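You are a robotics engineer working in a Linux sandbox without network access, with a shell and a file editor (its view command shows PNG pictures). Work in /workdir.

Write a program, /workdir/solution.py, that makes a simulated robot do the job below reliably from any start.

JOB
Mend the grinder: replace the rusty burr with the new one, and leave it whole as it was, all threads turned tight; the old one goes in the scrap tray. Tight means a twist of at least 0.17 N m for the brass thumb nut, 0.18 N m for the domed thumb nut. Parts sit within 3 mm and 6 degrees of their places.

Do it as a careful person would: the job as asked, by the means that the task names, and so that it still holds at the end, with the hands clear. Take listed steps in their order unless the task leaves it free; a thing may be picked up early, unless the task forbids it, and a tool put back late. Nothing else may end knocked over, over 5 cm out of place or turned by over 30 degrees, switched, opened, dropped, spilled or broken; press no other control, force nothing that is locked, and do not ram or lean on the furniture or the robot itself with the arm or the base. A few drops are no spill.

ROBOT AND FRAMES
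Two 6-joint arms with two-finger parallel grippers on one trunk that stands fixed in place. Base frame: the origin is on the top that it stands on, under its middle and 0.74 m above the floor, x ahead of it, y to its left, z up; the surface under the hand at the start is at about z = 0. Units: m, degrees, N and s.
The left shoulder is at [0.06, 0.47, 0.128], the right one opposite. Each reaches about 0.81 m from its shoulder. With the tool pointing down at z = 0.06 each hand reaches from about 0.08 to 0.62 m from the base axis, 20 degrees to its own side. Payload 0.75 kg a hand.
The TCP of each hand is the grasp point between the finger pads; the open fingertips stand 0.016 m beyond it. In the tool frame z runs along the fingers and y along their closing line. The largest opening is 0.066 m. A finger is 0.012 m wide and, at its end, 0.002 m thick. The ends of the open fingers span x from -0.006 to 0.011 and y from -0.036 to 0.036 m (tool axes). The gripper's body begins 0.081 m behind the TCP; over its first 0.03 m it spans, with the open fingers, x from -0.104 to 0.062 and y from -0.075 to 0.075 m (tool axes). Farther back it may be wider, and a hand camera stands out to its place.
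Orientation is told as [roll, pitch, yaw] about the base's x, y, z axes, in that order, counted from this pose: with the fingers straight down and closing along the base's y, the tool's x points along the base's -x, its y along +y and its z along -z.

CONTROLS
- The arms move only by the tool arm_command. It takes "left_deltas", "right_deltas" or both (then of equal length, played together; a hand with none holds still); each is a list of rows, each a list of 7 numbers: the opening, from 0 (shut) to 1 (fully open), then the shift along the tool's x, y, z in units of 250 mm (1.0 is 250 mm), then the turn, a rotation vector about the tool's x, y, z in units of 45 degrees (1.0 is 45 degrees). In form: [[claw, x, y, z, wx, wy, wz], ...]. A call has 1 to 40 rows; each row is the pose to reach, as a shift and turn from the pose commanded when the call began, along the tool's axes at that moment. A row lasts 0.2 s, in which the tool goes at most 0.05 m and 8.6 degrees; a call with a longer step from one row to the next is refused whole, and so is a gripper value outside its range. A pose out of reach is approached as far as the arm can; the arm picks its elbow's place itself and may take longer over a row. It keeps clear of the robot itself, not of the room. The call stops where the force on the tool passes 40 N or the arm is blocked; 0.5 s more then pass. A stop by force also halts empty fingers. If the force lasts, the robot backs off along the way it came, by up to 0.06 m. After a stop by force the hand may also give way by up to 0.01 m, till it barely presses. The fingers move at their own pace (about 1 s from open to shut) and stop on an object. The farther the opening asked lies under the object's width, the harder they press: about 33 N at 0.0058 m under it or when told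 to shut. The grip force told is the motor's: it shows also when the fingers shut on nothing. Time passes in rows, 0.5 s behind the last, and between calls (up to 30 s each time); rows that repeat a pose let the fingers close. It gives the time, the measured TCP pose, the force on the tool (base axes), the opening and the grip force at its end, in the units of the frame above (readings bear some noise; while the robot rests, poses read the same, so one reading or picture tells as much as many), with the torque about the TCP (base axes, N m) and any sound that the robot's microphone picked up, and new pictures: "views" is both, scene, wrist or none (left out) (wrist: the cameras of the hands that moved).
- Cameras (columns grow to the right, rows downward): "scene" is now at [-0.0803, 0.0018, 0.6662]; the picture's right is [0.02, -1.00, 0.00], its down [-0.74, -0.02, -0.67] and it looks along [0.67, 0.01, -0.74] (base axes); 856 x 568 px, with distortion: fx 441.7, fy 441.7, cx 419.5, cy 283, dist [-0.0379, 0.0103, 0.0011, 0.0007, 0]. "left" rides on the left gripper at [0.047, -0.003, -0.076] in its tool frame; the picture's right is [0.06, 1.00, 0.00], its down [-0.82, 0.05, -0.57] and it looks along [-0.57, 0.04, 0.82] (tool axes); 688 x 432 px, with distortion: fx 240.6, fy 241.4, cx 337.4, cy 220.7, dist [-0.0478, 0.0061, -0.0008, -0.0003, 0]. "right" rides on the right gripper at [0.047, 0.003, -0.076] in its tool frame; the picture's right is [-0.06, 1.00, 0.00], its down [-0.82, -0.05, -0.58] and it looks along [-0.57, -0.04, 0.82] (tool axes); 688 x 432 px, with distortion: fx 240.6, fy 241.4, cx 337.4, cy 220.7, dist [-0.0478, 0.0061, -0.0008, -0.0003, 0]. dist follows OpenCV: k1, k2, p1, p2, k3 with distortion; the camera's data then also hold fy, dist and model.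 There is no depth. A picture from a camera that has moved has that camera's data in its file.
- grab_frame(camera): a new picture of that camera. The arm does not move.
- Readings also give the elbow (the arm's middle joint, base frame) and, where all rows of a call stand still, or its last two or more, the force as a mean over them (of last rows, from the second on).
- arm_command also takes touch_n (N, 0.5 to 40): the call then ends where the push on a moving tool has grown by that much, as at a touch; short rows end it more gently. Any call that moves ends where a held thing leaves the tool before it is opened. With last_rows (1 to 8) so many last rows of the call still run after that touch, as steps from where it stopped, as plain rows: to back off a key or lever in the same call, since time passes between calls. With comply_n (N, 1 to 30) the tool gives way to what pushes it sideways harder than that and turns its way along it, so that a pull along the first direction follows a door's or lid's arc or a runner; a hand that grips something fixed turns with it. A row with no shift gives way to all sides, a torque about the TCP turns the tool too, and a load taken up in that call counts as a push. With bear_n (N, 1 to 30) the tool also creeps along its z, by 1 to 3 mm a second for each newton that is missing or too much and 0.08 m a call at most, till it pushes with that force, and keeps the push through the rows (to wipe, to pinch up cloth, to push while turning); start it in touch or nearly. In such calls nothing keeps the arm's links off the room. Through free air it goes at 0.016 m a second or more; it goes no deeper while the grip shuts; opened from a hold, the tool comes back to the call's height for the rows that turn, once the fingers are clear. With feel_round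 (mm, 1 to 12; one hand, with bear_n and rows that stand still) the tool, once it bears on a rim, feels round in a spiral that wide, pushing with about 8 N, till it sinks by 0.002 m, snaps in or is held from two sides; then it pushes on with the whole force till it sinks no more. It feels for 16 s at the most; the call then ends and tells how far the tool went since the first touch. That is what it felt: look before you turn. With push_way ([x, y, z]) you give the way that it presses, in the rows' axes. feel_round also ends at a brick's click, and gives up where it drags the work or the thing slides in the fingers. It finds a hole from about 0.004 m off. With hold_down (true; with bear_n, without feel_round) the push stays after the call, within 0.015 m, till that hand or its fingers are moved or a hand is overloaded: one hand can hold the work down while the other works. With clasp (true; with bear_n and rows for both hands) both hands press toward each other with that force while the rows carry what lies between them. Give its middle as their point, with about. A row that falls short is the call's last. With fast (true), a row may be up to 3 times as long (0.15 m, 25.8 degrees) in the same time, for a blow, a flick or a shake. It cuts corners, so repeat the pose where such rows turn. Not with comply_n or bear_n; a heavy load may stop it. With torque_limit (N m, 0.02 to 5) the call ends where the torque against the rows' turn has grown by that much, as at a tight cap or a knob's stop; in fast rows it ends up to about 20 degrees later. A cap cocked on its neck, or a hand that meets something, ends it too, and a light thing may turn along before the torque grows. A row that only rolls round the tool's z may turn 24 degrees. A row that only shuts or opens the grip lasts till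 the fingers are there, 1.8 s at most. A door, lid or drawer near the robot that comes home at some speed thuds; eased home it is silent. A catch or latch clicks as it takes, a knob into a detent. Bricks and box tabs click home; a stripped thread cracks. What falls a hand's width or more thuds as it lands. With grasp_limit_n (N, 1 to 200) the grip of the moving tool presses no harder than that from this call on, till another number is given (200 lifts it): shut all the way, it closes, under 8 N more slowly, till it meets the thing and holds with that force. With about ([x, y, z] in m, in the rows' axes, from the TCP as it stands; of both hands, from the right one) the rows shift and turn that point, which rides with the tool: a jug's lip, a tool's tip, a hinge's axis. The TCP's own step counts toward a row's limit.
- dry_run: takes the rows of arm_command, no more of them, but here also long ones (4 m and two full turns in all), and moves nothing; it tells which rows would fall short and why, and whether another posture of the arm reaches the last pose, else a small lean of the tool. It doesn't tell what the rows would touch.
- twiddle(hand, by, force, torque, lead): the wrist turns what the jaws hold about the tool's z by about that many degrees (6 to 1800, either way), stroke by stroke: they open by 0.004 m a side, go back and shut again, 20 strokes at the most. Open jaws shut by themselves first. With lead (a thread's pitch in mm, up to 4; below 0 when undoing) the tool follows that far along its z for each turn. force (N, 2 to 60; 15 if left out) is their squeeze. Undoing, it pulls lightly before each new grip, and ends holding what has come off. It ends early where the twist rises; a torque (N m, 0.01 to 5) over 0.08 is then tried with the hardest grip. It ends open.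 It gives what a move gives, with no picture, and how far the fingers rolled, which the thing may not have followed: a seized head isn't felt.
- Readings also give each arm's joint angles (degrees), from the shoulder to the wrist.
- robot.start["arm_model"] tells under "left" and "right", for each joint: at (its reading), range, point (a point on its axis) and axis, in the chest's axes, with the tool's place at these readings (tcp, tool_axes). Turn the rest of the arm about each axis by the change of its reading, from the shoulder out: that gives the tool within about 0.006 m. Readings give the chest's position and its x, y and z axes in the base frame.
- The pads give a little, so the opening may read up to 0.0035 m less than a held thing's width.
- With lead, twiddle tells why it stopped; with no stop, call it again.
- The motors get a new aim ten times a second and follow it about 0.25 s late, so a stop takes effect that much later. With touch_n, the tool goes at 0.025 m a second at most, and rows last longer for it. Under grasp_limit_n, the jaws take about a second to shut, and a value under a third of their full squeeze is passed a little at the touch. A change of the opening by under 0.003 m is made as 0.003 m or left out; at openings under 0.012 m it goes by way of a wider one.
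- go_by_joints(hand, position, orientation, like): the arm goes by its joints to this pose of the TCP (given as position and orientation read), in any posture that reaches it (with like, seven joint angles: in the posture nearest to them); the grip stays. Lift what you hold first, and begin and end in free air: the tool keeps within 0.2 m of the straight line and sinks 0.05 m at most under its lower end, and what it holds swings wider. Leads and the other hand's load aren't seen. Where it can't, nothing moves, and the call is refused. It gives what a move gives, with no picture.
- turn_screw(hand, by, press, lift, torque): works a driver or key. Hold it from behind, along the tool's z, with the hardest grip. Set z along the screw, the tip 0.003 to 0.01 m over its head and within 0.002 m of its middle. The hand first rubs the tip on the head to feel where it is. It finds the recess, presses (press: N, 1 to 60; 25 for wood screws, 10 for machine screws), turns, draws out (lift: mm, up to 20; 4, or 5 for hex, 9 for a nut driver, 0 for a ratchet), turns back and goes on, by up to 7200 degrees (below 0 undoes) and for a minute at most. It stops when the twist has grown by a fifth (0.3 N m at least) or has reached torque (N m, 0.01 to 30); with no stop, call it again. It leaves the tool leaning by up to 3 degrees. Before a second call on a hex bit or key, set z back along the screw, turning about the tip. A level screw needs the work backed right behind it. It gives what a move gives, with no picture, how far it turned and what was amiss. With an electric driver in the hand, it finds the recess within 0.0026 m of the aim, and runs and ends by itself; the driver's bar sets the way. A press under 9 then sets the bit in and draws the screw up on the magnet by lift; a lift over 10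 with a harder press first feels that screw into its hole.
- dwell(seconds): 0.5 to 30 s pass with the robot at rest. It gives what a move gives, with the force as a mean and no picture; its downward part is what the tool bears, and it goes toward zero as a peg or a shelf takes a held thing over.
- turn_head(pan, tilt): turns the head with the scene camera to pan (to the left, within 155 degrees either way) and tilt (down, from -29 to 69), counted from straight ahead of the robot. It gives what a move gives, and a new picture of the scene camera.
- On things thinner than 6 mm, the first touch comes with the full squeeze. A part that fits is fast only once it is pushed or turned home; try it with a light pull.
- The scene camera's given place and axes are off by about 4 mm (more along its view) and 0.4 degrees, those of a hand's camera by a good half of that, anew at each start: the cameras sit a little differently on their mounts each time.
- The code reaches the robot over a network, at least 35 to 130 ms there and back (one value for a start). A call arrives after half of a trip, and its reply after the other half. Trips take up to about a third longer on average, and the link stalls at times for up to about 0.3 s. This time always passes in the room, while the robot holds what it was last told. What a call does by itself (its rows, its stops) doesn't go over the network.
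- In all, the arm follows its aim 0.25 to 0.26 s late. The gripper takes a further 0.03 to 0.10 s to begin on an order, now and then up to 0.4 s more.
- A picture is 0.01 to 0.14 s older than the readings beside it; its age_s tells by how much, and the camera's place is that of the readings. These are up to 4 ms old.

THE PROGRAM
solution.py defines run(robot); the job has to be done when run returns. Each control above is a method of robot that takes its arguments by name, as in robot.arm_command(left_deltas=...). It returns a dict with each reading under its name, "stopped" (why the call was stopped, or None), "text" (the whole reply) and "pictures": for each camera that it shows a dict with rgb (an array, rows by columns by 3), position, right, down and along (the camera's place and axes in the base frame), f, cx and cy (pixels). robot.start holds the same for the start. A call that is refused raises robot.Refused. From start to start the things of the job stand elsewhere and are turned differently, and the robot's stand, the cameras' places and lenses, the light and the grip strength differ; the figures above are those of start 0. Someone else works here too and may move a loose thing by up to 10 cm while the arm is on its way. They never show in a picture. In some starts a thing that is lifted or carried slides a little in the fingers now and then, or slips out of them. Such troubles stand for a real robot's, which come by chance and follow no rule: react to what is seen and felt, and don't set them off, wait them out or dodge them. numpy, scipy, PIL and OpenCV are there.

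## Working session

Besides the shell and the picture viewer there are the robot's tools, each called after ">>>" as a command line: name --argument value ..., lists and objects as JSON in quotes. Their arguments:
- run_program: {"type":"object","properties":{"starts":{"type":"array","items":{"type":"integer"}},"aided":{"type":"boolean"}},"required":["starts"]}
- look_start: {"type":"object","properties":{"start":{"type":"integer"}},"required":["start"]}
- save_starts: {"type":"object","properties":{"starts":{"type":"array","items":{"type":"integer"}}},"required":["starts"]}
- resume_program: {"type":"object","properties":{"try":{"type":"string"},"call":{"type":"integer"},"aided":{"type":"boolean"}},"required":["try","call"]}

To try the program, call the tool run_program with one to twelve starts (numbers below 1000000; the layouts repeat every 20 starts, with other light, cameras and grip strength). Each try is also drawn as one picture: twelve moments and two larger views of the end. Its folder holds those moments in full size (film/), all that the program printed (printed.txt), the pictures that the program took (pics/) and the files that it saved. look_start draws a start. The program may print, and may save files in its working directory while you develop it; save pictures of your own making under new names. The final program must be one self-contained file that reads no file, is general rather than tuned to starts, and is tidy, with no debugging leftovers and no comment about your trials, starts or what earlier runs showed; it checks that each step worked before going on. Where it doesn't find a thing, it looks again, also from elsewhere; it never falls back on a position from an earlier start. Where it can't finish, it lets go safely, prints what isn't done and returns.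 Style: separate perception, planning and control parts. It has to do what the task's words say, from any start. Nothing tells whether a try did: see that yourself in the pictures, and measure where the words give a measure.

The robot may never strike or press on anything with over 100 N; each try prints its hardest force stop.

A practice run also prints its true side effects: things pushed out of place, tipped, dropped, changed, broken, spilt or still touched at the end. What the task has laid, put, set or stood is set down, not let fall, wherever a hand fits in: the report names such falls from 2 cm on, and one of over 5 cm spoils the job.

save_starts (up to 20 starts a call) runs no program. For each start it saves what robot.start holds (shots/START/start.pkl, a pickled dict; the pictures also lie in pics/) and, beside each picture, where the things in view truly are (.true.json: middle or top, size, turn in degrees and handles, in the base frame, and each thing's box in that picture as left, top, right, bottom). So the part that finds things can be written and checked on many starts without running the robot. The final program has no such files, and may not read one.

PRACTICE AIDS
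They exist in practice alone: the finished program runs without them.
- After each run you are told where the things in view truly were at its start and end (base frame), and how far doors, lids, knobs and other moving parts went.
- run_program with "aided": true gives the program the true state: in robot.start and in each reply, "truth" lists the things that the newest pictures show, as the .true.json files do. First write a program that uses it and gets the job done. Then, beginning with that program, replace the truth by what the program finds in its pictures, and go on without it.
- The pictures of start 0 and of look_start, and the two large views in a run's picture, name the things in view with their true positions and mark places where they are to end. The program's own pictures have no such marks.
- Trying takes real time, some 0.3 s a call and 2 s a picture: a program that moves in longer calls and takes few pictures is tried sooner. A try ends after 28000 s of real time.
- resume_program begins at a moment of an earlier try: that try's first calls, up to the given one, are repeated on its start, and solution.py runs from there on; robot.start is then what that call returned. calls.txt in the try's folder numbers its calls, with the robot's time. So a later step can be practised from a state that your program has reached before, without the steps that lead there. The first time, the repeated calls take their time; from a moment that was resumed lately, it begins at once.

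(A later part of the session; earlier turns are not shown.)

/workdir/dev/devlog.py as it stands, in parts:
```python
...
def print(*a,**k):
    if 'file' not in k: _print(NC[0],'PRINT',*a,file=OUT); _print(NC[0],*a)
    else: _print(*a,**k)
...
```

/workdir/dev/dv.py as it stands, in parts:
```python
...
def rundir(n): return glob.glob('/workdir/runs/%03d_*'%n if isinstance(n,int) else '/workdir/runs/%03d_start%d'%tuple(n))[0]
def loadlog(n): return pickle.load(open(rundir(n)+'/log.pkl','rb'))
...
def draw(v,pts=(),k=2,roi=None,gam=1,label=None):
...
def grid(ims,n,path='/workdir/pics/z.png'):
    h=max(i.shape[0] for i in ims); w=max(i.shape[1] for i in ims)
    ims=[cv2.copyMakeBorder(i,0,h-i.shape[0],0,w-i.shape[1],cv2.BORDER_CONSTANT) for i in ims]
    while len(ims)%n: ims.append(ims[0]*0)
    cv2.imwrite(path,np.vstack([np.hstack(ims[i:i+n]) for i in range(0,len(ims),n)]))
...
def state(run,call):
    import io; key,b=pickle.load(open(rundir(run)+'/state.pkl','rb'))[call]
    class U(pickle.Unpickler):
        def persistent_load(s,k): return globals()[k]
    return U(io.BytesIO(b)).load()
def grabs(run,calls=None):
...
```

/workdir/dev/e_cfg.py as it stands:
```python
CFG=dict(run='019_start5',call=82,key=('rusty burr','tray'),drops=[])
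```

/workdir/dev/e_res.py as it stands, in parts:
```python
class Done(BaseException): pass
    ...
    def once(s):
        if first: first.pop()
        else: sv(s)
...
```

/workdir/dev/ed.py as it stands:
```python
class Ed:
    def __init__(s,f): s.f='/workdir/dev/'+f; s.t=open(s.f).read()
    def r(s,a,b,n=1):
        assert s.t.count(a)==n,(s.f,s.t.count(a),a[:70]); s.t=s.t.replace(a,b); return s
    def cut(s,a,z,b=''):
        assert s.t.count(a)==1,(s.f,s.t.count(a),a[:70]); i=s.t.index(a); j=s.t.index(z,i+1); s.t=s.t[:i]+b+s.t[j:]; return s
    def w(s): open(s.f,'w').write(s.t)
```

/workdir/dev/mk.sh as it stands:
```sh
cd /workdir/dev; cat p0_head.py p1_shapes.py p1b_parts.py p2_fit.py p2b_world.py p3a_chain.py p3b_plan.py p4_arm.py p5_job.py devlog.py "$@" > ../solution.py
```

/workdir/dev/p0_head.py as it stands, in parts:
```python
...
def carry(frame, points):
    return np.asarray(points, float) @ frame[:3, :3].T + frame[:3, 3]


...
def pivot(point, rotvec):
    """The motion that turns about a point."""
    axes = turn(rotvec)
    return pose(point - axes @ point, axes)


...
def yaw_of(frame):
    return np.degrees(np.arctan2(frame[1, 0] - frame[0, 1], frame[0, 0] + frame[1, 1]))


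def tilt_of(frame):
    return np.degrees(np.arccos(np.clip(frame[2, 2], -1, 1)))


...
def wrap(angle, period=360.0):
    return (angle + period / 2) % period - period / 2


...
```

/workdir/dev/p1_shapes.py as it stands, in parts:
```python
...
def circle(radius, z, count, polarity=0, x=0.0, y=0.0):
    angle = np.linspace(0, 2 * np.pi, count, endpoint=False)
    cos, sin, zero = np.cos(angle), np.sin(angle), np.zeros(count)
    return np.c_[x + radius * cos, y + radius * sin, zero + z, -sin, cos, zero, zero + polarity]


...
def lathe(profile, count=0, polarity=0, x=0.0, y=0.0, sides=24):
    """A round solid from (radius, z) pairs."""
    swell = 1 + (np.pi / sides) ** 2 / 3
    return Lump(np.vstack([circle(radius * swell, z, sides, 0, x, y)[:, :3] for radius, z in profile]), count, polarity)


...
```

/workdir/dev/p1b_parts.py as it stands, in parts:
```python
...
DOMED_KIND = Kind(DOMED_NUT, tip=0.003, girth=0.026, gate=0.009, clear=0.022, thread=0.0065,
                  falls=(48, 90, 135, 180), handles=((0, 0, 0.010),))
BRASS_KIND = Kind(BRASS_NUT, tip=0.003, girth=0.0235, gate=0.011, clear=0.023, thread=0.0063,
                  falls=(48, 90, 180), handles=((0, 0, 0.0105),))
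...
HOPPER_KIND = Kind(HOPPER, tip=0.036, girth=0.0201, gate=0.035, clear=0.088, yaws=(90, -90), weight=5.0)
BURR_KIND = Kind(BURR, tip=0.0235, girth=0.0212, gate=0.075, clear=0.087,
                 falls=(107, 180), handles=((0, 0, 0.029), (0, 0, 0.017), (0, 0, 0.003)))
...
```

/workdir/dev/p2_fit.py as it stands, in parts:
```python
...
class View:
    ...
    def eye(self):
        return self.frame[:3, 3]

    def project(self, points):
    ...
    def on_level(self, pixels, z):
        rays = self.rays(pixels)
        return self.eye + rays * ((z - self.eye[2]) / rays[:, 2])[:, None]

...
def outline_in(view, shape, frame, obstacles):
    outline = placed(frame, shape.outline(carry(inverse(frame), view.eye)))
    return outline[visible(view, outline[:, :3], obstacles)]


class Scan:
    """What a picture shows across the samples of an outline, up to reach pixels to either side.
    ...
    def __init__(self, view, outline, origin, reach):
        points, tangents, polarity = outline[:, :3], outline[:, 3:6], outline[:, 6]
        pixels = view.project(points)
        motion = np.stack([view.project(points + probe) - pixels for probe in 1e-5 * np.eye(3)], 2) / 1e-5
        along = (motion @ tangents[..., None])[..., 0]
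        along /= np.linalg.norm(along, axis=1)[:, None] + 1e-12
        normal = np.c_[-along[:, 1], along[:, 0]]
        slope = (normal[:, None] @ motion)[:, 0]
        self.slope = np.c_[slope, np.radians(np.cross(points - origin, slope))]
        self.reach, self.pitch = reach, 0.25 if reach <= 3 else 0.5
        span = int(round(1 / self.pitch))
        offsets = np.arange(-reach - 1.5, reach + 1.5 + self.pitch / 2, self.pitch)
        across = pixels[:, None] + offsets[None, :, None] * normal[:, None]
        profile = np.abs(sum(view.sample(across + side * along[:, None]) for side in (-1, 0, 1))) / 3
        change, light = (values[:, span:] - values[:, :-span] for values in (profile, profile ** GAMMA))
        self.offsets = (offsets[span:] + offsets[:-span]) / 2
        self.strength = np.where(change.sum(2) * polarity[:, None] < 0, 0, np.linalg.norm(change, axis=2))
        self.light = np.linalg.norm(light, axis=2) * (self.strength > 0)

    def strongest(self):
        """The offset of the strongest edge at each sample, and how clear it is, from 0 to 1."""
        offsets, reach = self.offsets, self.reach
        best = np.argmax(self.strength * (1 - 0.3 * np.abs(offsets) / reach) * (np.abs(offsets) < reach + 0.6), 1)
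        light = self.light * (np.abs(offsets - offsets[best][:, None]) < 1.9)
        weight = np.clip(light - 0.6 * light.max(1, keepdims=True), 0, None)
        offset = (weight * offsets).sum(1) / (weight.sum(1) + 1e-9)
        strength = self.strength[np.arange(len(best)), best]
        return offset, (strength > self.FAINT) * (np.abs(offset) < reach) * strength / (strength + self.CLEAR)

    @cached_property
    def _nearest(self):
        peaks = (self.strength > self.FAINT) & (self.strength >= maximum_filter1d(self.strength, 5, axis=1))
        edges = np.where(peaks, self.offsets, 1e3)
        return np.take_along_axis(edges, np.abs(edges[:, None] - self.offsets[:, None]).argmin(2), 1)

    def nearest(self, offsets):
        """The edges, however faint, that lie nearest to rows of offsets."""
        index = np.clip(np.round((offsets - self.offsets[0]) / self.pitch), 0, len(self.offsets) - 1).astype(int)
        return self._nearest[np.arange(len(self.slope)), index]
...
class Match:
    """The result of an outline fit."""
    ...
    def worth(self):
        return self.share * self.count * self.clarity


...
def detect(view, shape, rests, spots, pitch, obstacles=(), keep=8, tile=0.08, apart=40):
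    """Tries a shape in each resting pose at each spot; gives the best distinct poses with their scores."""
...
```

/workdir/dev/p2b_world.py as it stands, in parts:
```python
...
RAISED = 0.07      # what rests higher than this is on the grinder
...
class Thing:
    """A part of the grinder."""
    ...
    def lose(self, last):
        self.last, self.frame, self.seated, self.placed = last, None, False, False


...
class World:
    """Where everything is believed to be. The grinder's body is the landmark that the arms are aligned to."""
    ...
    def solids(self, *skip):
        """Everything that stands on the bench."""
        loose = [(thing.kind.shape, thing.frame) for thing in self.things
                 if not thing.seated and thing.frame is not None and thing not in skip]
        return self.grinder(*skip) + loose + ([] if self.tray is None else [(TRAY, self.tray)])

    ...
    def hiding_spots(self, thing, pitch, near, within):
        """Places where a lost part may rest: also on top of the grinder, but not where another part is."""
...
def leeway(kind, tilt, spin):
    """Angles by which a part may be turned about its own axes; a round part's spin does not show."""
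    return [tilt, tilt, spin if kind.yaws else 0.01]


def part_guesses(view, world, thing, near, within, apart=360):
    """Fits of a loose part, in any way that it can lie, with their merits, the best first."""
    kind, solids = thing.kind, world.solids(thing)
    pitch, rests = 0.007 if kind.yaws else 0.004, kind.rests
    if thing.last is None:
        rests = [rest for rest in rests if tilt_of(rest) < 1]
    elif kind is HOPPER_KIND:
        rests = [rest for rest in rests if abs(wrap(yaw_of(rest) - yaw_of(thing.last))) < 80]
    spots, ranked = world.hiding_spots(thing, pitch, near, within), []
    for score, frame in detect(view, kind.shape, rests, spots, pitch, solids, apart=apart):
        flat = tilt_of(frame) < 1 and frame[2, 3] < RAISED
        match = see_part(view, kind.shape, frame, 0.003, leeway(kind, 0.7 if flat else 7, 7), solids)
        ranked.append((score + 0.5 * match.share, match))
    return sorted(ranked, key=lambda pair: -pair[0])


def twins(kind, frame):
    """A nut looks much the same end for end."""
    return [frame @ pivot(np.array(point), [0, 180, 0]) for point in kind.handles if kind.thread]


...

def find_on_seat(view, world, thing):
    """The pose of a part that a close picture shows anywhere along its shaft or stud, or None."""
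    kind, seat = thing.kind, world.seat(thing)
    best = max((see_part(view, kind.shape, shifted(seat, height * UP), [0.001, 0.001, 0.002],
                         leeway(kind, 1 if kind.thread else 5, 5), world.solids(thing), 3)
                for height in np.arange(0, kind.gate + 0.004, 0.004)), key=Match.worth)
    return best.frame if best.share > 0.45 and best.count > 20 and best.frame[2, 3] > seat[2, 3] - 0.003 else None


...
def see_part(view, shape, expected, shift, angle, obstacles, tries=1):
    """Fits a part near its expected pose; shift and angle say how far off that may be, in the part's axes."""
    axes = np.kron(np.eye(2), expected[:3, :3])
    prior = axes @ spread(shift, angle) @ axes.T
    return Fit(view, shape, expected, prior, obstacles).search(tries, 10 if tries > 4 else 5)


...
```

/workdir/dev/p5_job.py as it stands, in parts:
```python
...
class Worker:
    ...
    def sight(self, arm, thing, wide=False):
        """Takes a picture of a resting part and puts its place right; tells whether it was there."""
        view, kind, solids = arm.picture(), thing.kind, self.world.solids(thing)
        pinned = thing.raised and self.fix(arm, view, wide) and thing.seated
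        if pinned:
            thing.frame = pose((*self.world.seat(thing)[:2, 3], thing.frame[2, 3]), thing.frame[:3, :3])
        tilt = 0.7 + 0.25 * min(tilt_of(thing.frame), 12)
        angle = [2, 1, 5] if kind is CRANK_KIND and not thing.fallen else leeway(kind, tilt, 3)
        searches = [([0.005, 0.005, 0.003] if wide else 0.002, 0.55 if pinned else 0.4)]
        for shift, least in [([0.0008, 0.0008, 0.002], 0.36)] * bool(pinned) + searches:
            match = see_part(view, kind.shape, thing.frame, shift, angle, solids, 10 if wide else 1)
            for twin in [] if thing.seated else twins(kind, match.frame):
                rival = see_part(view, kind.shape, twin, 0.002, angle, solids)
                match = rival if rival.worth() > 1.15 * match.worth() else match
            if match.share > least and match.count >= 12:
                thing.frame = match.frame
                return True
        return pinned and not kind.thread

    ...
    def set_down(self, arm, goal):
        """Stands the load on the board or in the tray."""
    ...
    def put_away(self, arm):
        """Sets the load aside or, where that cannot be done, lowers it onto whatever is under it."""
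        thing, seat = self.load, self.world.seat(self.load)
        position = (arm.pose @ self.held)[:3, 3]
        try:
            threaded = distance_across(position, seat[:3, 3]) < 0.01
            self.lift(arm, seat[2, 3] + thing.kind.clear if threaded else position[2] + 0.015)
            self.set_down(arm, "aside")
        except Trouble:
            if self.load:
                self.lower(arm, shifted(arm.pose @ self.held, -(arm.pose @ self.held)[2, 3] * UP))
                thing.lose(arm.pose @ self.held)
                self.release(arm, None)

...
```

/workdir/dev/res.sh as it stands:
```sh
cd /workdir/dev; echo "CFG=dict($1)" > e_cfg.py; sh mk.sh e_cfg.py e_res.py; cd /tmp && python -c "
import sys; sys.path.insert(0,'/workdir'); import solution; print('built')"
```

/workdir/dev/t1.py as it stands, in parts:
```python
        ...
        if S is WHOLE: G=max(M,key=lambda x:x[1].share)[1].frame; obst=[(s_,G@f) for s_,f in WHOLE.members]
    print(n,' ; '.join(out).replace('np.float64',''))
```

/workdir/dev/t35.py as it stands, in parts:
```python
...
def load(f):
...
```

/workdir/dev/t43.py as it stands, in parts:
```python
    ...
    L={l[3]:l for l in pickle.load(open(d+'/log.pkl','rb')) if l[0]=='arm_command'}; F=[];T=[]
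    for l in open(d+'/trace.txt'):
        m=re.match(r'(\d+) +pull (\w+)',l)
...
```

View /workdir/pics/z.png

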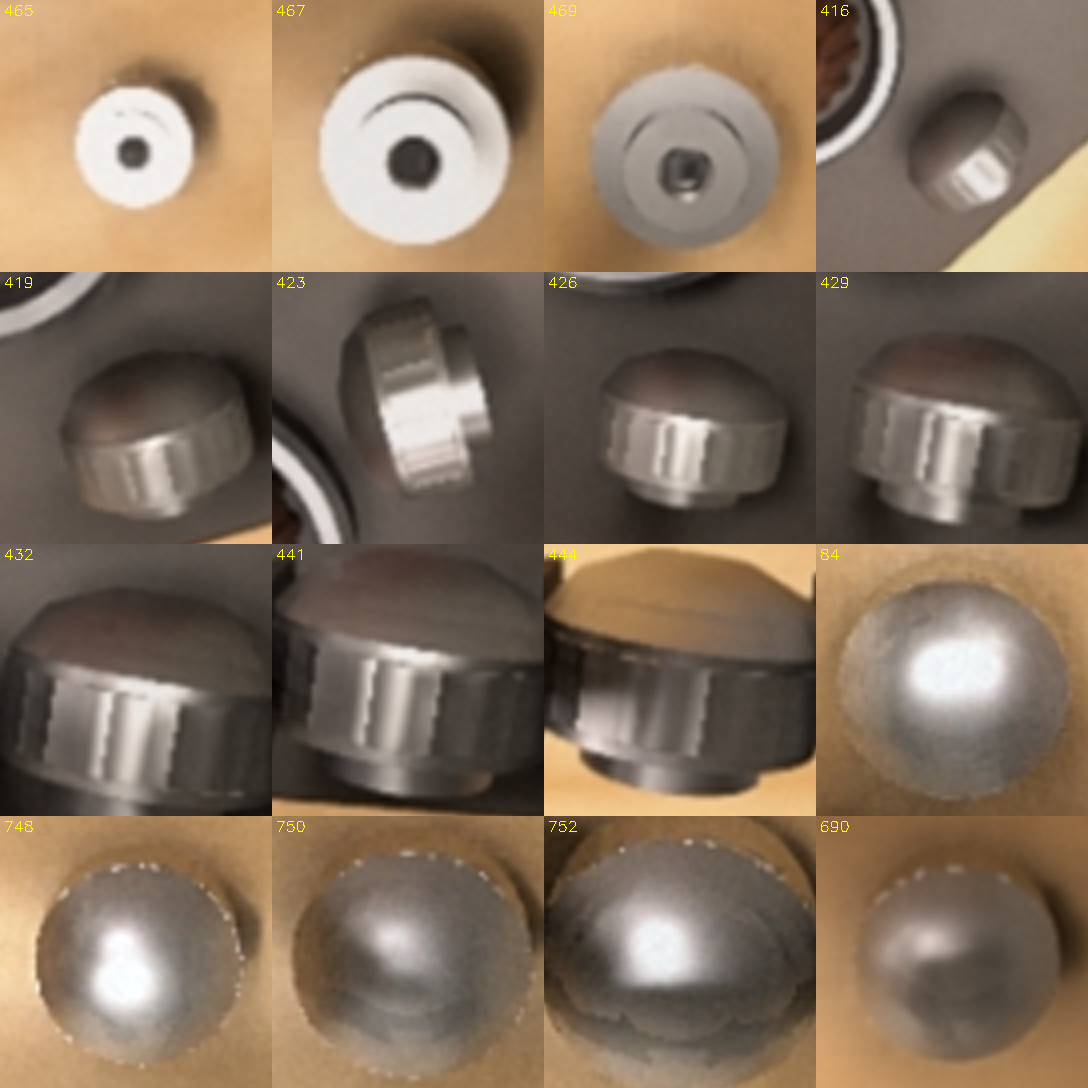

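```bash
cd /workdir/dev; export OMP_NUM_THREADS=1 OPENBLAS_NUM_THREADS=1; cat > /tmp/e4.py <<'E'
import sys; sys.path.insert(0,'/workdir/dev')
from ed import Ed
e=Ed('p1b_parts.py')
e.r("""    [circle(0.0130, 0.016, 20), circle(0.0037, 0.016, 8, 1), circle(0.0083, 0, 20), circle(0.0037, 0, 8, -1)])""",
"""    [circle(0.0130, 0.016, 20), circle(0.0037, 0.016, 8, 1), circle(0.0130, 0.0053, 16), circle(0.0083, 0, 20),
     circle(0.0037, 0, 8, -1)])""")
e.r("""[circle(0.014, 0.0144, 24), circle(0.009, 0, 20), circle(0.0037, 0, 8, -1)])""","""[circle(0.014, 0.0144, 24), circle(0.014, 0.005, 20), circle(0.009, 0, 20), circle(0.0037, 0, 16, -1)])""")
e.r("falls=(48, 90, 135, 180)","falls=(90, 180)").r("falls=(48, 90, 180)","falls=(90, 180)")
e.w()
E
python /tmp/e4.py; cat > t48.py <<'E'
# class scores of nuts in close search pictures
from dv import *
import re
ims=[]
for run in eval(sys.argv[1]):
    G=[l[3] for l in loadlog(run) if l[0]=='grab']
    for l in open(rundir(run)+'/trace.txt'):
        m=re.match(r'(\d+) +recognise (.*nut) \((\[.*?\]), (\d+).*TRUE.* tilt (\d+)',l)
        if not m: continue
        n=int(m[1]); kind=DOMED_KIND if 'dome' in m[2] else BRASS_KIND; i=G.index(n); V=grabs(run,set(G[i-1:i+1]))
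        W=World([np.array([.06,.47]),np.array([.06,-.47])]); S=pickle.load(open(rundir(run)+'/state.pkl','rb')); c=max(c for c in S if c<n); W=state(run,c).world; th=[t for t in W.things if t.name==m[2]][0]; th.lose(np.eye(4))
        p=np.array(eval(m[3]))/1e3; p[2]+=.01*np.cos(np.radians(int(m[4]))); solids=W.solids(th)
        frames=[match.frame for view in V for merit,match in part_guesses(view,W,th,p,.035,25) if merit>.72 and match.share>.45]
        fits=[[see_part(view,kind.shape,g,.004,leeway(kind,.7 if tilt_of(g)<2 else 3,3),solids,5) for view in V] for f in frames for g in (f,*twins(kind,f))]
        sc={}
        for ms in fits:
            F=ms[0].frame; k=round(tilt_of(F)/90)*90; k=(k,round(np.degrees(np.arctan2(F[1,2],F[0,2]))/90)%4) if k==90 else k
            s=sum(map(Match.worth,ms))
            if s>sc.get(k,(0,))[0]: sc[k]=(s,ms)
        o=sorted(sc,key=lambda k:-sc[k][0])
        print(run,n,m[2],'true',m[5],[(k,round(sc[k][0]),[round(float(x.share),2) for x in sc[k][1]]) for k in o[:3]],flush=True)
        if o:
            for v,x in zip(V,sc[o[0]][1]):
                u=np.clip(v.project(carry(x.frame,[[0,0,.01]]))[0],34,[654,398]).astype(int); ims.append(draw(v,[outline_in(v,kind.shape,x.frame,solids)],4,(u[0]-34,u[1]-34,u[0]+34,u[1]+34)))
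grid(ims[:12],4)
E
timeout 570 python t48.py "[(20,5),(19,2),(19,17)]" | grep -v ^pics
```

```text
(20, 5) 423 domed nut true 87 [((90, 0), 32, [0.55, 0.59]), ((90, 2), 30, [0.59, 0.58]), (180, 18, [0.48, 0.39])]
(20, 5) 469 domed nut true 180 [(180, 64, [0.63, 0.71]), (0, 54, [0.68, 0.76])]
(19, 2) 83 domed nut true 0 [(0, 41, [0.84, 0.51]), (180, 29, [0.6, 0.36])]
(19, 2) 187 front brass nut true 0 [(0, 74, [1.0, 0.54]), (180, 58, [0.79, 0.47]), ((90, 3), 37, [0.49, 0.62])]
(19, 17) 204 front brass nut true 90 [((90, 0), 62, [0.77, 0.81]), ((90, 2), 49, [0.71, 0.66])]
(19, 17) 245 front brass nut true 0 [(0, 59, [0.82, 0.82]), (180, 44, [0.64, 0.64])]
(19, 17) 330 rear brass nut true 180 [(180, 75, [0.8, 0.89]), (0, 63, [0.83, 0.84]), ((90, 2), 45, [0.84, 0.44])]
(19, 17) 542 rear brass nut true 180 [(180, 77, [0.83, 0.89]), (0, 60, [0.86, 0.84]), ((90, 0), 39, [0.62, 0.67])]
(19, 17) 591 rear brass nut true 90 [((90, 0), 40, [0.71, 0.72]), ((90, 2), 29, [0.62, 0.61]), (0, 13, [0.35, 0.53])]
(19, 17) 633 rear brass nut true 0 [(0, 58, [0.86, 0.66]), (180, 49, [0.71, 0.6])]
```

View /workdir/pics/z.png

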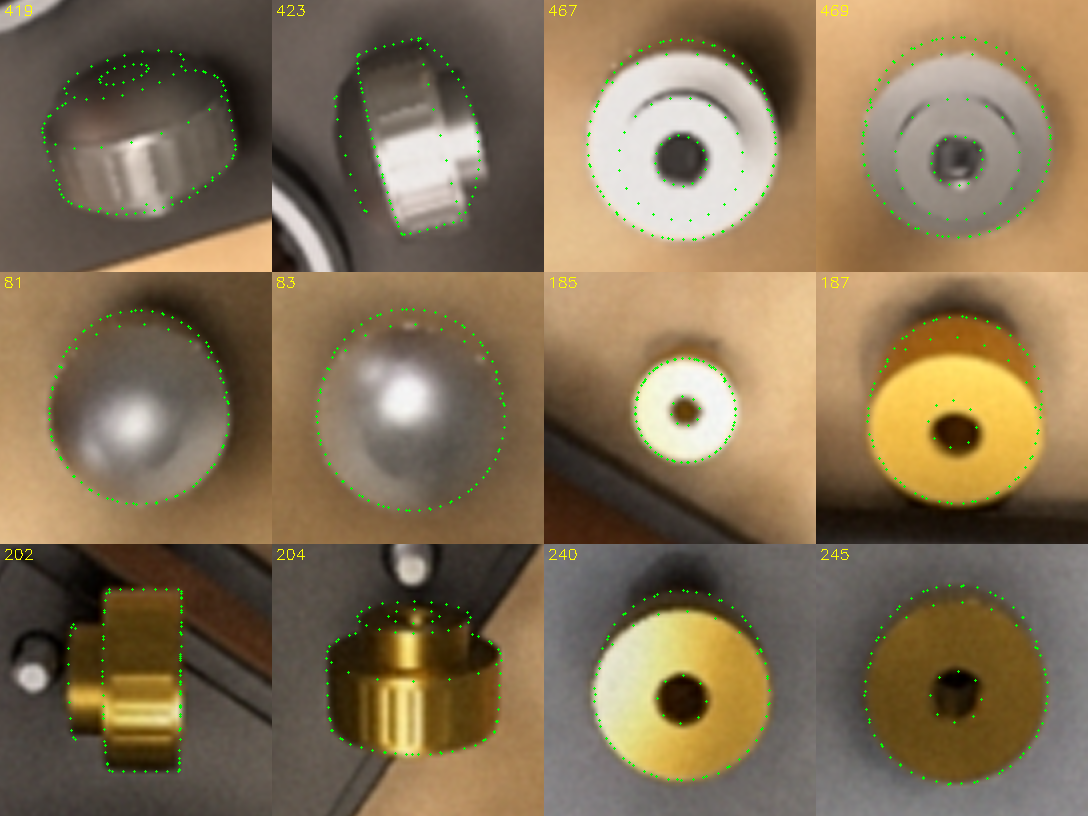

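```bash
cd /workdir/dev; export OMP_NUM_THREADS=1 OPENBLAS_NUM_THREADS=1; cat > /tmp/e5.py <<'E'
import sys; sys.path.insert(0,'/workdir/dev')
from ed import Ed
e=Ed('p1b_parts.py')
e.r("lathe([(0.0083, 0), (0.0083, 0.0053)], sides=12)","lathe([(0.0083, 0), (0.0083, 0.0053)], 16, sides=12)")
e.r("lathe([(0.009, 0), (0.009, 0.005)], sides=12)","lathe([(0.009, 0), (0.009, 0.005)], 20, sides=12)")
e.w()
E
python /tmp/e5.py; sed -i 's/leeway(kind,.7 if tilt_of(g)<2 else 3,3),solids,5)/leeway(kind,1.5 if tilt_of(g)<2 else 4,3),solids,20)/' t48.py; time timeout 570 python t48.py "[(20,5),(19,2),(19,17)]" | grep -v ^pics
```

```text
(20, 5) 423 domed nut true 87 [((90, 0), 38, [0.56, 0.51]), ((90, 2), 33, [0.56, 0.61]), (180, 22, [0.51, 0.38])]
(20, 5) 469 domed nut true 180 [(180, 72, [0.58, 0.74]), (0, 55, [0.67, 0.79]), ((90, 1), 27, [0.31, 0.53])]
(19, 2) 83 domed nut true 0 [(0, 40, [0.84, 0.51]), (180, 28, [0.56, 0.34]), ((90, 2), 19, [0.55, 0.44])]
(19, 2) 187 front brass nut true 0 [(0, 75, [1.0, 0.57]), (180, 51, [0.67, 0.43]), ((90, 3), 35, [0.47, 0.54])]
(19, 17) 204 front brass nut true 90 [((90, 0), 70, [0.81, 0.75]), ((90, 2), 48, [0.68, 0.64])]
(19, 17) 245 front brass nut true 0 [(0, 60, [0.81, 0.84]), (180, 38, [0.56, 0.55])]
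(19, 17) 330 rear brass nut true 180 [(180, 81, [0.8, 0.85]), (0, 65, [0.84, 0.82]), ((90, 2), 50, [0.86, 0.46])]
(19, 17) 542 rear brass nut true 180 [(180, 83, [0.8, 0.87]), (0, 59, [0.88, 0.81]), ((90, 0), 41, [0.68, 0.49])]
(19, 17) 591 rear brass nut true 90 [((90, 0), 47, [0.71, 0.72]), ((90, 2), 25, [0.55, 0.53]), (180, 16, [0.41, 0.4])]
(19, 17) 633 rear brass nut true 0 [(0, 57, [0.86, 0.64]), (180, 55, [0.69, 0.6])]
real	2m5.795s
user	2m5.287s
sys	0m0.552s
```

View /workdir/pics/z.png

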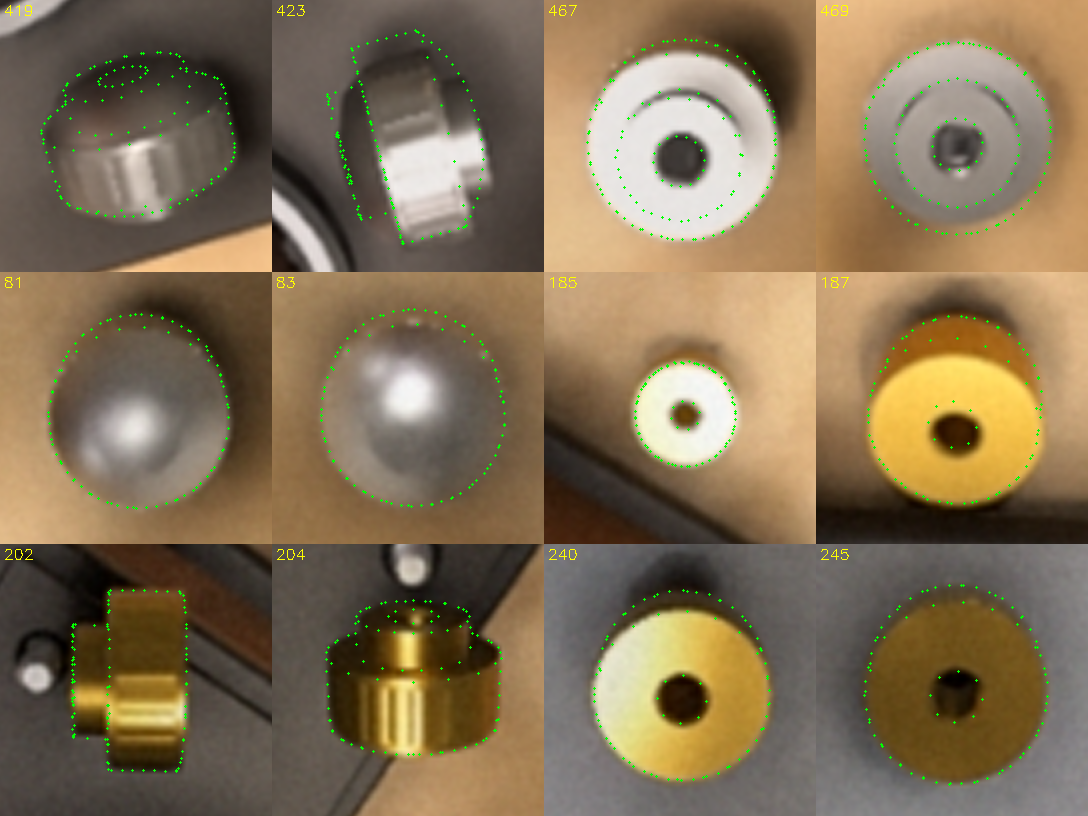

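```bash
cd /workdir/dev; export OMP_NUM_THREADS=1 OPENBLAS_NUM_THREADS=1; cat > /tmp/e6.py <<'E'
import sys; sys.path.insert(0,'/workdir/dev')
from ed import Ed
e=Ed('p2_fit.py')
e.r('''        self.reach, self.pitch = reach,''','''        self.pixels, self.normal = pixels, normal
        self.reach, self.pitch = reach,''')
e.r('''    @cached_property
    def _nearest(''','''    def evidence(self):
        """How much clear edge the outline lies on, less a little for all that it claims; doubled lines count once."""
        offset, clarity = self.strongest()
        apart = self.pixels[:, None] - self.pixels
        crowd = (np.abs((apart * self.normal[:, None]).sum(2)) < 1.5) & (np.linalg.norm(apart, axis=2) < 6)
        return ((clarity * np.exp(-offset ** 2 / 2) - 0.12) / crowd.sum(1)).sum()

    @cached_property
    def _nearest(''')
e.w()
e=Ed('p2b_world.py')
e.cut('def part_guesses(','def find_on_seat(','''def resting_guesses(view, world, thing, near, within, apart):
    """Rough poses of a loose part, in any way that it can lie, with their scores."""
    kind = thing.kind
    pitch, rests = 0.007 if kind.yaws else 0.004, kind.rests
    if thing.last is None:
        rests = [rest for rest in rests if tilt_of(rest) < 1]
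    elif kind is HOPPER_KIND:
        rests = [rest for rest in rests if abs(wrap(yaw_of(rest) - yaw_of(thing.last))) < 80]
    spots = world.hiding_spots(thing, pitch, near, within)
    return detect(view, kind.shape, rests, spots, pitch, world.solids(thing), apart=apart)


def see_resting(view, world, thing, frame, tries=1):
    tilt = 7 if frame[2, 3] > RAISED else 1 if tilt_of(frame) < 1 else 5
    return see_part(view, thing.kind.shape, frame, 0.0035, leeway(thing.kind, tilt, 7), world.solids(thing), tries)


def part_guesses(view, world, thing, near, within):
    """Fits of a loose part with their merits, the best first."""
    matches = [(score, see_resting(view, world, thing, frame))
               for score, frame in resting_guesses(view, world, thing, near, within, 360)]
    return sorted(((score + 0.5 * match.share, match) for score, match in matches), key=lambda pair: -pair[0])


def twins(kind, frame):
    """A nut looks much the same end for end."""
    return [frame @ pivot(np.array(point), [0, 180, 0]) for point in kind.handles if kind.thread]


def evidence(view, world, thing, frame):
    outline = outline_in(view, thing.kind.shape, frame, world.solids(thing))
    return Scan(view, outline, frame[:3, 3], 2).evidence() if len(outline) else 0.0


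def recognise(views, world, thing, point):
    """The pose of a part that close pictures from several sides show near a point, or None."""
    guesses = [guess for view in views for guess in resting_guesses(view, world, thing, point, 0.035, 25)]
    best, most = None, 0.0
    for score, guess in guesses + [(score, twin) for score, frame in guesses for twin in twins(thing.kind, frame)]:
        matches = [see_resting(view, world, thing, guess, 5) for view in views]
        proofs = [evidence(view, world, thing, match.frame) for view, match in zip(views, matches)]
        match = matches[np.argmax(proofs)]
        if sum(proofs) > most and match.share > 0.5 and score + 0.5 * match.share > 0.72:
            best, most = match.frame, sum(proofs)
    return best


''')
e.w()
E
python /tmp/e6.py; cat > t48.py <<'E'
# class scores in close search pictures
from dv import *
import re
ims=[]
for run in eval(sys.argv[1]):
    G=[l[3] for l in loadlog(run) if l[0]=='grab']
    for l in open(rundir(run)+'/trace.txt'):
        m=re.match(r'(\d+) +recognise (.*?) \((\[.*?\]), (\d+).*TRUE.* tilt (\d+)',l)
        if not m or len(sys.argv)>2 and int(m[1]) not in eval(sys.argv[2]): continue
        n=int(m[1]); i=G.index(n); V=grabs(run,set(G[i-1:i+1]))
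        S=pickle.load(open(rundir(run)+'/state.pkl','rb')); c=max(c for c in S if c<n); W=state(run,c).world; th=[t for t in W.things if t.name==m[2]][0]; kind=th.kind
        p=carry([t for t in state(run,n).world.things if t.name==m[2]][0].frame,kind.shape.middle); solids=W.solids(th); sc={}
        gs=[g for v in V for g in resting_guesses(v,W,th,p,.035,25)]
        for s0,g in gs+[(s,t) for s,f in gs for t in twins(kind,f)]:
            ms=[see_resting(v,W,th,g,5) for v in V]; pr=[evidence(v,W,th,x.frame) for v,x in zip(V,ms)]
            F=g; k=round(tilt_of(F)/90)*90; k=(k,round(np.degrees(np.arctan2(F[1,2],F[0,2]))/90)%4) if k==90 else k
            if sum(pr)>sc.get(k,(0,))[0]: sc[k]=(sum(pr),ms,s0)
        o=sorted(sc,key=lambda k:-sc[k][0])
        print(run,n,m[2],'true',m[5],' | '.join('%s %.1f s%.2f %s'%(k,sc[k][0],sc[k][2],[round(float(x.share),2) for x in sc[k][1]]) for k in o[:3]),flush=True)
        if o:
            for v,x in zip(V,sc[o[0]][1]):
                u=np.clip(v.project(carry(x.frame,[kind.shape.middle]))[0],34,[654,398]).astype(int); ims.append(draw(v,[outline_in(v,kind.shape,x.frame,solids)],4,(u[0]-34,u[1]-34,u[0]+34,u[1]+34)))
grid(ims[:12],4)
E
time timeout 570 python t48.py "[(20,5),(19,2),(19,17)]" | grep -v ^pics
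```

```text
(20, 5) 423 domed nut true 87 (90, 0) 8.3 s0.50 [0.55, 0.46] | (90, 2) 7.7 s0.50 [0.51, 0.49] | 180 4.0 s0.43 [0.5, 0.38]
(20, 5) 469 domed nut true 180 180 20.2 s0.64 [0.59, 0.72] | 0 12.1 s0.64 [0.69, 0.73] | (90, 0) 5.3 s0.38 [0.43, 0.38]
(19, 2) 19 new burr true 0 0 24.7 s0.25 [0.67, 0.77]
(19, 2) 83 domed nut true 0 0 6.7 s0.61 [0.83, 0.48] | 180 4.7 s0.53 [0.54, 0.34] | (90, 2) 2.7 s0.37 [0.46, 0.32]
(19, 2) 112 crank true 0 0 31.3 s0.62 [0.81, 0.87] | 180 8.6 s0.48 [0.44, 0.42] | (90, 0) 7.9 s0.48 [0.48, 0.31]
(19, 2) 187 front brass nut true 0 0 18.7 s0.69 [0.69, 0.91] | 180 9.9 s0.69 [0.44, 0.63] | (90, 3) 6.8 s0.37 [0.38, 0.51]
(19, 2) 371 rusty burr true 108 (90, 0) 18.9 s0.60 [0.74, 0.7] | (90, 2) 4.8 s0.47 [0.34, 0.37] | 180 2.7 s0.39 [0.35, 0.33]
(19, 17) 19 new burr true 0 0 22.6 s0.70 [0.82, 0.74]
(19, 17) 204 front brass nut true 90 (90, 0) 11.6 s0.48 [0.82, 0.75] | (90, 2) 8.4 s0.48 [0.65, 0.65] | 0 5.7 s0.57 [0.44, 0.43]
(19, 17) 245 front brass nut true 0 0 20.1 s0.73 [0.79, 0.86] | 180 10.8 s0.73 [0.57, 0.55] | (90, 3) 4.2 s0.44 [0.44, 0.29]
(19, 17) 330 rear brass nut true 180 180 9.3 s0.49 [0.8, 0.82] | 0 5.5 s0.55 [0.83, 0.81] | (90, 2) 4.6 s0.47 [0.6, 0.66]
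(19, 17) 429 new burr true 0 0 23.6 s0.70 [0.81, 0.73] | 180 4.5 s0.40 [0.53, 0.47] | (90, 2) 3.7 s0.40 [0.39, 0.33]
(19, 17) 542 rear brass nut true 180 180 12.6 s0.55 [0.8, 0.84] | 0 6.7 s0.61 [0.86, 0.81] | (90, 0) 5.1 s0.58 [0.47, 0.61]
(19, 17) 591 rear brass nut true 90 (90, 0) 8.3 s0.38 [0.68, 0.69] | (90, 2) 5.6 s0.38 [0.56, 0.53] | (90, 3) 4.3 s0.35 [0.28, 0.34]
(19, 17) 633 rear brass nut true 0 0 22.2 s0.69 [0.74, 0.76] | 180 15.1 s0.55 [0.59, 0.43] | (90, 2) 6.2 s0.34 [0.49, 0.45]
real	2m35.697s
user	2m34.907s
sys	0m0.873s
```

```bash
cd /workdir/dev; export OMP_NUM_THREADS=1 OPENBLAS_NUM_THREADS=1; cat > /tmp/e7.py <<'E'
import sys; sys.path.insert(0,'/workdir/dev')
from ed import Ed
e=Ed('p2b_world.py')
e.cut('    guesses = [guess for view in views for guess','def find_on_seat(','''    guesses = [frame for view in views for _, frame in resting_guesses(view, world, thing, point, 0.035, 25)]
    best, most = None, 5.0
    for guess in guesses + [twin for frame in guesses for twin in twins(thing.kind, frame)]:
        matches = [see_resting(view, world, thing, guess, 5) for view in views]
        proofs = [evidence(view, world, thing, match.frame) for view, match in zip(views, matches)]
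        match = matches[np.argmax(proofs)]
        if sum(proofs) > most and match.share > 0.53:
            best, most = match.frame, sum(proofs)
    return best


''')
e.w()
e=Ed('p5_job.py')
e.r('''                match = rival if rival.worth() > 1.15 * match.worth() else match
''','''                proofs = [evidence(view, self.world, thing, each.frame) for each in (match, rival)]
                match = rival if proofs[1] > 1.2 * proofs[0] + 0.5 else match
''')
e.w()
E
python /tmp/e7.py; cat > t49.py <<'E'
# false positives: look for an absent part at the best false suspect of a pair of close views
from dv import *
import re
for run,n in eval(sys.argv[1]):
    G=[l[3] for l in loadlog(run) if l[0]=='grab']; i=G.index(n); V=grabs(run,set(G[i-1:i+1]))
    for kind in (DOMED_KIND,BRASS_KIND,BURR_KIND):
        W=state(run,n).world; th=Thing('x',kind,np.eye(4),last=np.eye(4)); c=V[0].on_level([[340,170]],.03)[0]
        merit,m=part_guesses(V[0],W,th,c,.09)[0]; p=carry(m.frame,kind.shape.middle); R=[]
        for s0,g in [g for v in V for g in resting_guesses(v,W,th,p,.035,25)]:
            ms=[see_resting(v,W,th,g,5) for v in V]; pr=[evidence(v,W,th,x.frame) for v,x in zip(V,ms)]
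            R.append((round(sum(pr),1),round(s0,2),[round(float(x.share),2) for x in ms],round(1e3*np.linalg.norm(ms[0].frame[:3,3]-ms[1].frame[:3,3])),ms[np.argmax(pr)].share>.53,round(g[2,3]*1e3)))
        print(run,n,'merit %.2f'%merit,str(sorted([r[:4]+r[5:] for r in R if r[4]])[-1:]).replace('np.float64',''),flush=True)
E
(timeout 570 python t49.py "[((20,5),423),((19,2),187),((19,2),371)]" > /tmp/a.txt & timeout 570 python t49.py "[((19,17),204),((19,17),429),((19,17),633)]" > /tmp/b.txt; wait); cat /tmp/a.txt /tmp/b.txt | grep -v ^pics
```

```text
(20, 5) 423 merit 0.51 []
(20, 5) 423 merit 0.62 [((7.8), (0.37), [0.65, 0.49], 7, 122)]
(20, 5) 423 merit 0.74 [((0.7), (0.26), [0.68, 0.27], 11, 33)]
(19, 2) 187 merit 0.67 [((1.0), (0.39), [0.55, 0.0], 2, 26)]
(19, 2) 187 merit 0.65 [((1.0), (0.36), [0.59, 0.0], 1, 25)]
(19, 2) 187 merit 0.65 [((3.8), (0.36), [0.36, 0.78], 3, 183)]
(19, 2) 371 merit 0.70 [((2.5), (0.27), [0.66, 0.27], 6, 26)]
(19, 2) 371 merit 0.82 [((3.2), (0.39), [0.74, 0.37], 6, 25)]
(19, 2) 371 merit 0.58 [((0.2), (0.32), [0.16, 0.53], 4, 33)]
(19, 17) 204 merit 0.83 [((11.0), (0.57), [0.36, 0.58], 5, 148)]
(19, 17) 204 merit 0.79 [((1.5), (0.37), [0.67, 0.64], 3, 25)]
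(19, 17) 204 merit 0.71 [((1.9), (0.38), [0.57, 0.35], 4, 169)]
(19, 17) 429 merit 0.78 [((8.7), (0.31), [0.58, 0.69], 8, 99)]
(19, 17) 429 merit 0.66 [((5.1), (0.46), [0.43, 0.6], 2, 109)]
(19, 17) 429 merit 0.81 [((1.2), (0.46), [0.64, 0.38], 3, 33)]
(19, 17) 633 merit 0.39 []
(19, 17) 633 merit 0.35 []
(19, 17) 633 merit 0.46 []
```

```bash
cd /workdir/dev; export OMP_NUM_THREADS=1 OPENBLAS_NUM_THREADS=1; cat > /tmp/e8.py <<'E'
import sys; sys.path.insert(0,'/workdir/dev')
from ed import Ed
e=Ed('p2b_world.py')
e.cut('    guesses = [frame for view in views for _','def find_on_seat(','''    guesses = [guess for view in views for guess in resting_guesses(view, world, thing, point, 0.035, 25)]
    best, most, present = None, 0.0, False
    for score, guess in guesses + [(0, twin) for _, frame in guesses for twin in twins(thing.kind, frame)]:
        matches = [see_resting(view, world, thing, guess, 5) for view in views]
        proofs = [evidence(view, world, thing, match.frame) for view, match in zip(views, matches)]
        match = matches[np.argmax(proofs)]
        if match.share > 0.5:
            present |= sum(proofs) > 20 * (1.1 - score - 0.5 * match.share)
            best, most = (match.frame, sum(proofs)) if sum(proofs) > most else (best, most)
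    return best if present else None


''')
e.w()
e=Ed('p5_job.py')
e.r('''            self.set_down(arm, "aside")
        except''','''            self.set_down(arm, "aside")
            if thing.frame is not None:
                thing.lose(thing.frame)
        except''')
e.w()
E
python /tmp/e8.py; sh res.sh "run='018_start18',call=703,key=('crank','seat'),drops=[.13,.09,0,.05,.02,.07,.035]"
```

```text
built
```

>>> resume_program --try "018_start18" --call 703 --aided true

```text
start 18: the program ran to its end; ended at 2577 s after 624 calls; force stops 0; side effects: cm crank is still touched; cm crank was dropped, not set down; picture: runs/021_start18/film.png
truly, at the start (base frame, m): grounds drawer middle [0.271, 0.06, 0.045], turned -90.0 degrees; burr middle [0.241, 0.29, 0.03], turned 62.0 degrees; iron hopper middle [0.295, 0.06, 0.124], turned -90.0 degrees; crank middle [0.295, 0.017, 0.169], turned -90.0 degrees; brass thumb nut middle [0.238, 0.117, 0.109], turned -90.0 degrees; brass thumb nut middle [0.352, 0.003, 0.109], turned -90.0 degrees; domed thumb nut middle [0.295, 0.06, 0.173], turned -90.0 degrees; rusty burr middle [0.295, 0.06, 0.115], turned -90.0 degrees; scrap top [0.28, -0.365, 0.004], turned -90.0 degrees; coffee grinder middle [0.295, 0.06, 0.092], turned -90.0 degrees; grinder parts board middle [0.355, 0.06, 0.006], turned -90.0 degrees; scrap tray middle [0.28, -0.365, 0.011], turned -90.0 degrees; grinder leaflet middle [0.665, 0.043, 0.133], turned -87.0 degrees
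truly, at the end (base frame, m): grounds drawer middle [0.27, 0.058, 0.045], turned -92.0 degrees; burr middle [0.294, 0.057, 0.115], turned 58.0 degrees; iron hopper middle [0.294, 0.057, 0.124], turned -92.0 degrees; crank middle [0.441, -0.271, 0.05], turned -147.0 degrees; brass thumb nut middle [0.239, 0.116, 0.109], turned -64.0 degrees; brass thumb nut middle [0.348, -0.002, 0.109], turned -83.0 degrees; domed thumb nut middle [0.259, 0.219, 0.022], turned 133.0 degrees; rusty burr middle [0.278, -0.361, 0.022], turned -118.0 degrees; scrap top [0.28, -0.365, 0.004], turned -90.0 degrees; scrap tray middle [0.28, -0.365, 0.011], turned -90.0 degrees; grinder parts board middle [0.355, 0.06, 0.006], turned -90.0 degrees; grinder leaflet middle [0.665, 0.043, 0.133], turned -87.0 degrees; coffee grinder middle [0.294, 0.057, 0.092], turned -92.0 degrees
720 DROP crank 0.13 [0.41, 0.12, 0.17]
722 Setback: the crank slipped out of the hand
748 DROP crank 0.09 [0.38, 0.1, 0.21]
750 Setback: the crank slipped out of the hand
764 Setback: the left arm cannot reach [0.413 0.065 0.07 ]
833 DROP crank 0 [0.3, 0.06, 0.21]
835 Setback: the crank slipped out of the hand
854 Setback: the crank is not where it should be
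922 DROP crank 0.05 [0.25, 0.04, 0.21]
924 Setback: the crank slipped out of the hand
1030 DROP crank 0.02 [0.3, 0.04, 0.21]
1032 Setback: the crank slipped out of the hand
1061 Setback: the crank slipped out of the hand
1084 Setback: the crank slipped out of the hand
1148 DROP crank 0.07 [0.32, -0.01, 0.2]
1150 Setback: the crank slipped out of the hand
1210 DROP crank 0.035 [0.31, 0.02, 0.21]
1212 Setback: the crank slipped out of the hand
1327 done 7 1
1327 cpu 583
```

```bash
cd /workdir; ls; ls dev; wc -l dev/p*.py; cat dev/mk.sh dev/res.sh tr.sh; ls runs 2>/dev/null | tail -20
```

```text
dev
pics
runs
shots
solution.py
start0
tab.py
tr.sh
ba1.py
ba2.py
base.py
crop.py
devlog.py
dv.py
e1.py
e10.py
e10lib.py
e11.py
e2.py
e3.py
e4.py
e5.py
e6.py
e7.py
e8.py
e9.py
e_cfg.py
e_drop.py
e_full.py
e_res.py
ed.py
fit.py
fix_17_16.pkl
fix_17_19.pkl
fix_17_2.pkl
fix_17_3.pkl
fixcases.pkl
kin.py
left_stack.npy
m1.py
m2.py
m3.py
m4.py
m5.py
m6.py
m7.py
meas.py
mk.sh
old
old16
old17
old18
old19
p0_head.py
p1_shapes.py
p1b_parts.py
p2_fit.py
p2b_world.py
p3a_chain.py
p3b_plan.py
p4_arm.py
p5_job.py
parts_dev.py
res.sh
right_stack.npy
sid.py
sid2.py
sid3.py
sid4.py
sid5.py
sid6.py
t1.py
t10.py
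t11.py
t12.py
t13.py
t14.py
t15.py
t16.py
t17.py
t18.py
t19.py
t2.py
t20.py
t21.py
t22.py
t23.py
t24.py
t25.py
t26.py
t27.py
t28.py
t3.py
t30.py
t31.py
t32.py
t33.py
t34.py
t35.py
t36.py
t37.py
t38.py
t4.py
t40.py
t41.py
t42.py
t43.py
t44.py
t45.py
t46.py
t47.py
t48.py
t49.py
t5.py
t6.py
t7.py
t8.py
t9.py
v1.py
vis.py
   127 dev/p0_head.py
   175 dev/p1_shapes.py
    97 dev/p1b_parts.py
   256 dev/p2_fit.py
   333 dev/p2b_world.py
    70 dev/p3a_chain.py
   346 dev/p3b_plan.py
   164 dev/p4_arm.py
   684 dev/p5_job.py
     0 dev/parts_dev.py
  2252 total
cd /workdir/dev; cat p0_head.py p1_shapes.py p1b_parts.py p2_fit.py p2b_world.py p3a_chain.py p3b_plan.py p4_arm.py p5_job.py devlog.py "$@" > ../solution.py
cd /workdir/dev; echo "CFG=dict($1)" > e_cfg.py; sh mk.sh e_cfg.py e_res.py; cd /tmp && python -c "
import sys; sys.path.insert(0,'/workdir'); import solution; print('built')"
# usage: tr.sh run start from to [exclude-regex]
awk -v a=$3 -v b=$4 '$1>=a && $1<=b' /workdir/runs/$1_start$2/trace.txt | grep -Ev "${5:-zzzz}" | sed -E 's/ +/ /g; s/, /,/g; s/(front|rear) brass nut/\1/; s/move miss/mv/' | cut -c1-${W:-150}
016_start3
016_start4
016_start5
016_start7
016_start8
016_start9
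017_start16
017_start19
017_start2
017_start3
018_start1
018_start17
018_start18
018_start2
019_start0
019_start17
019_start2
019_start5
020_start5
021_start18
```

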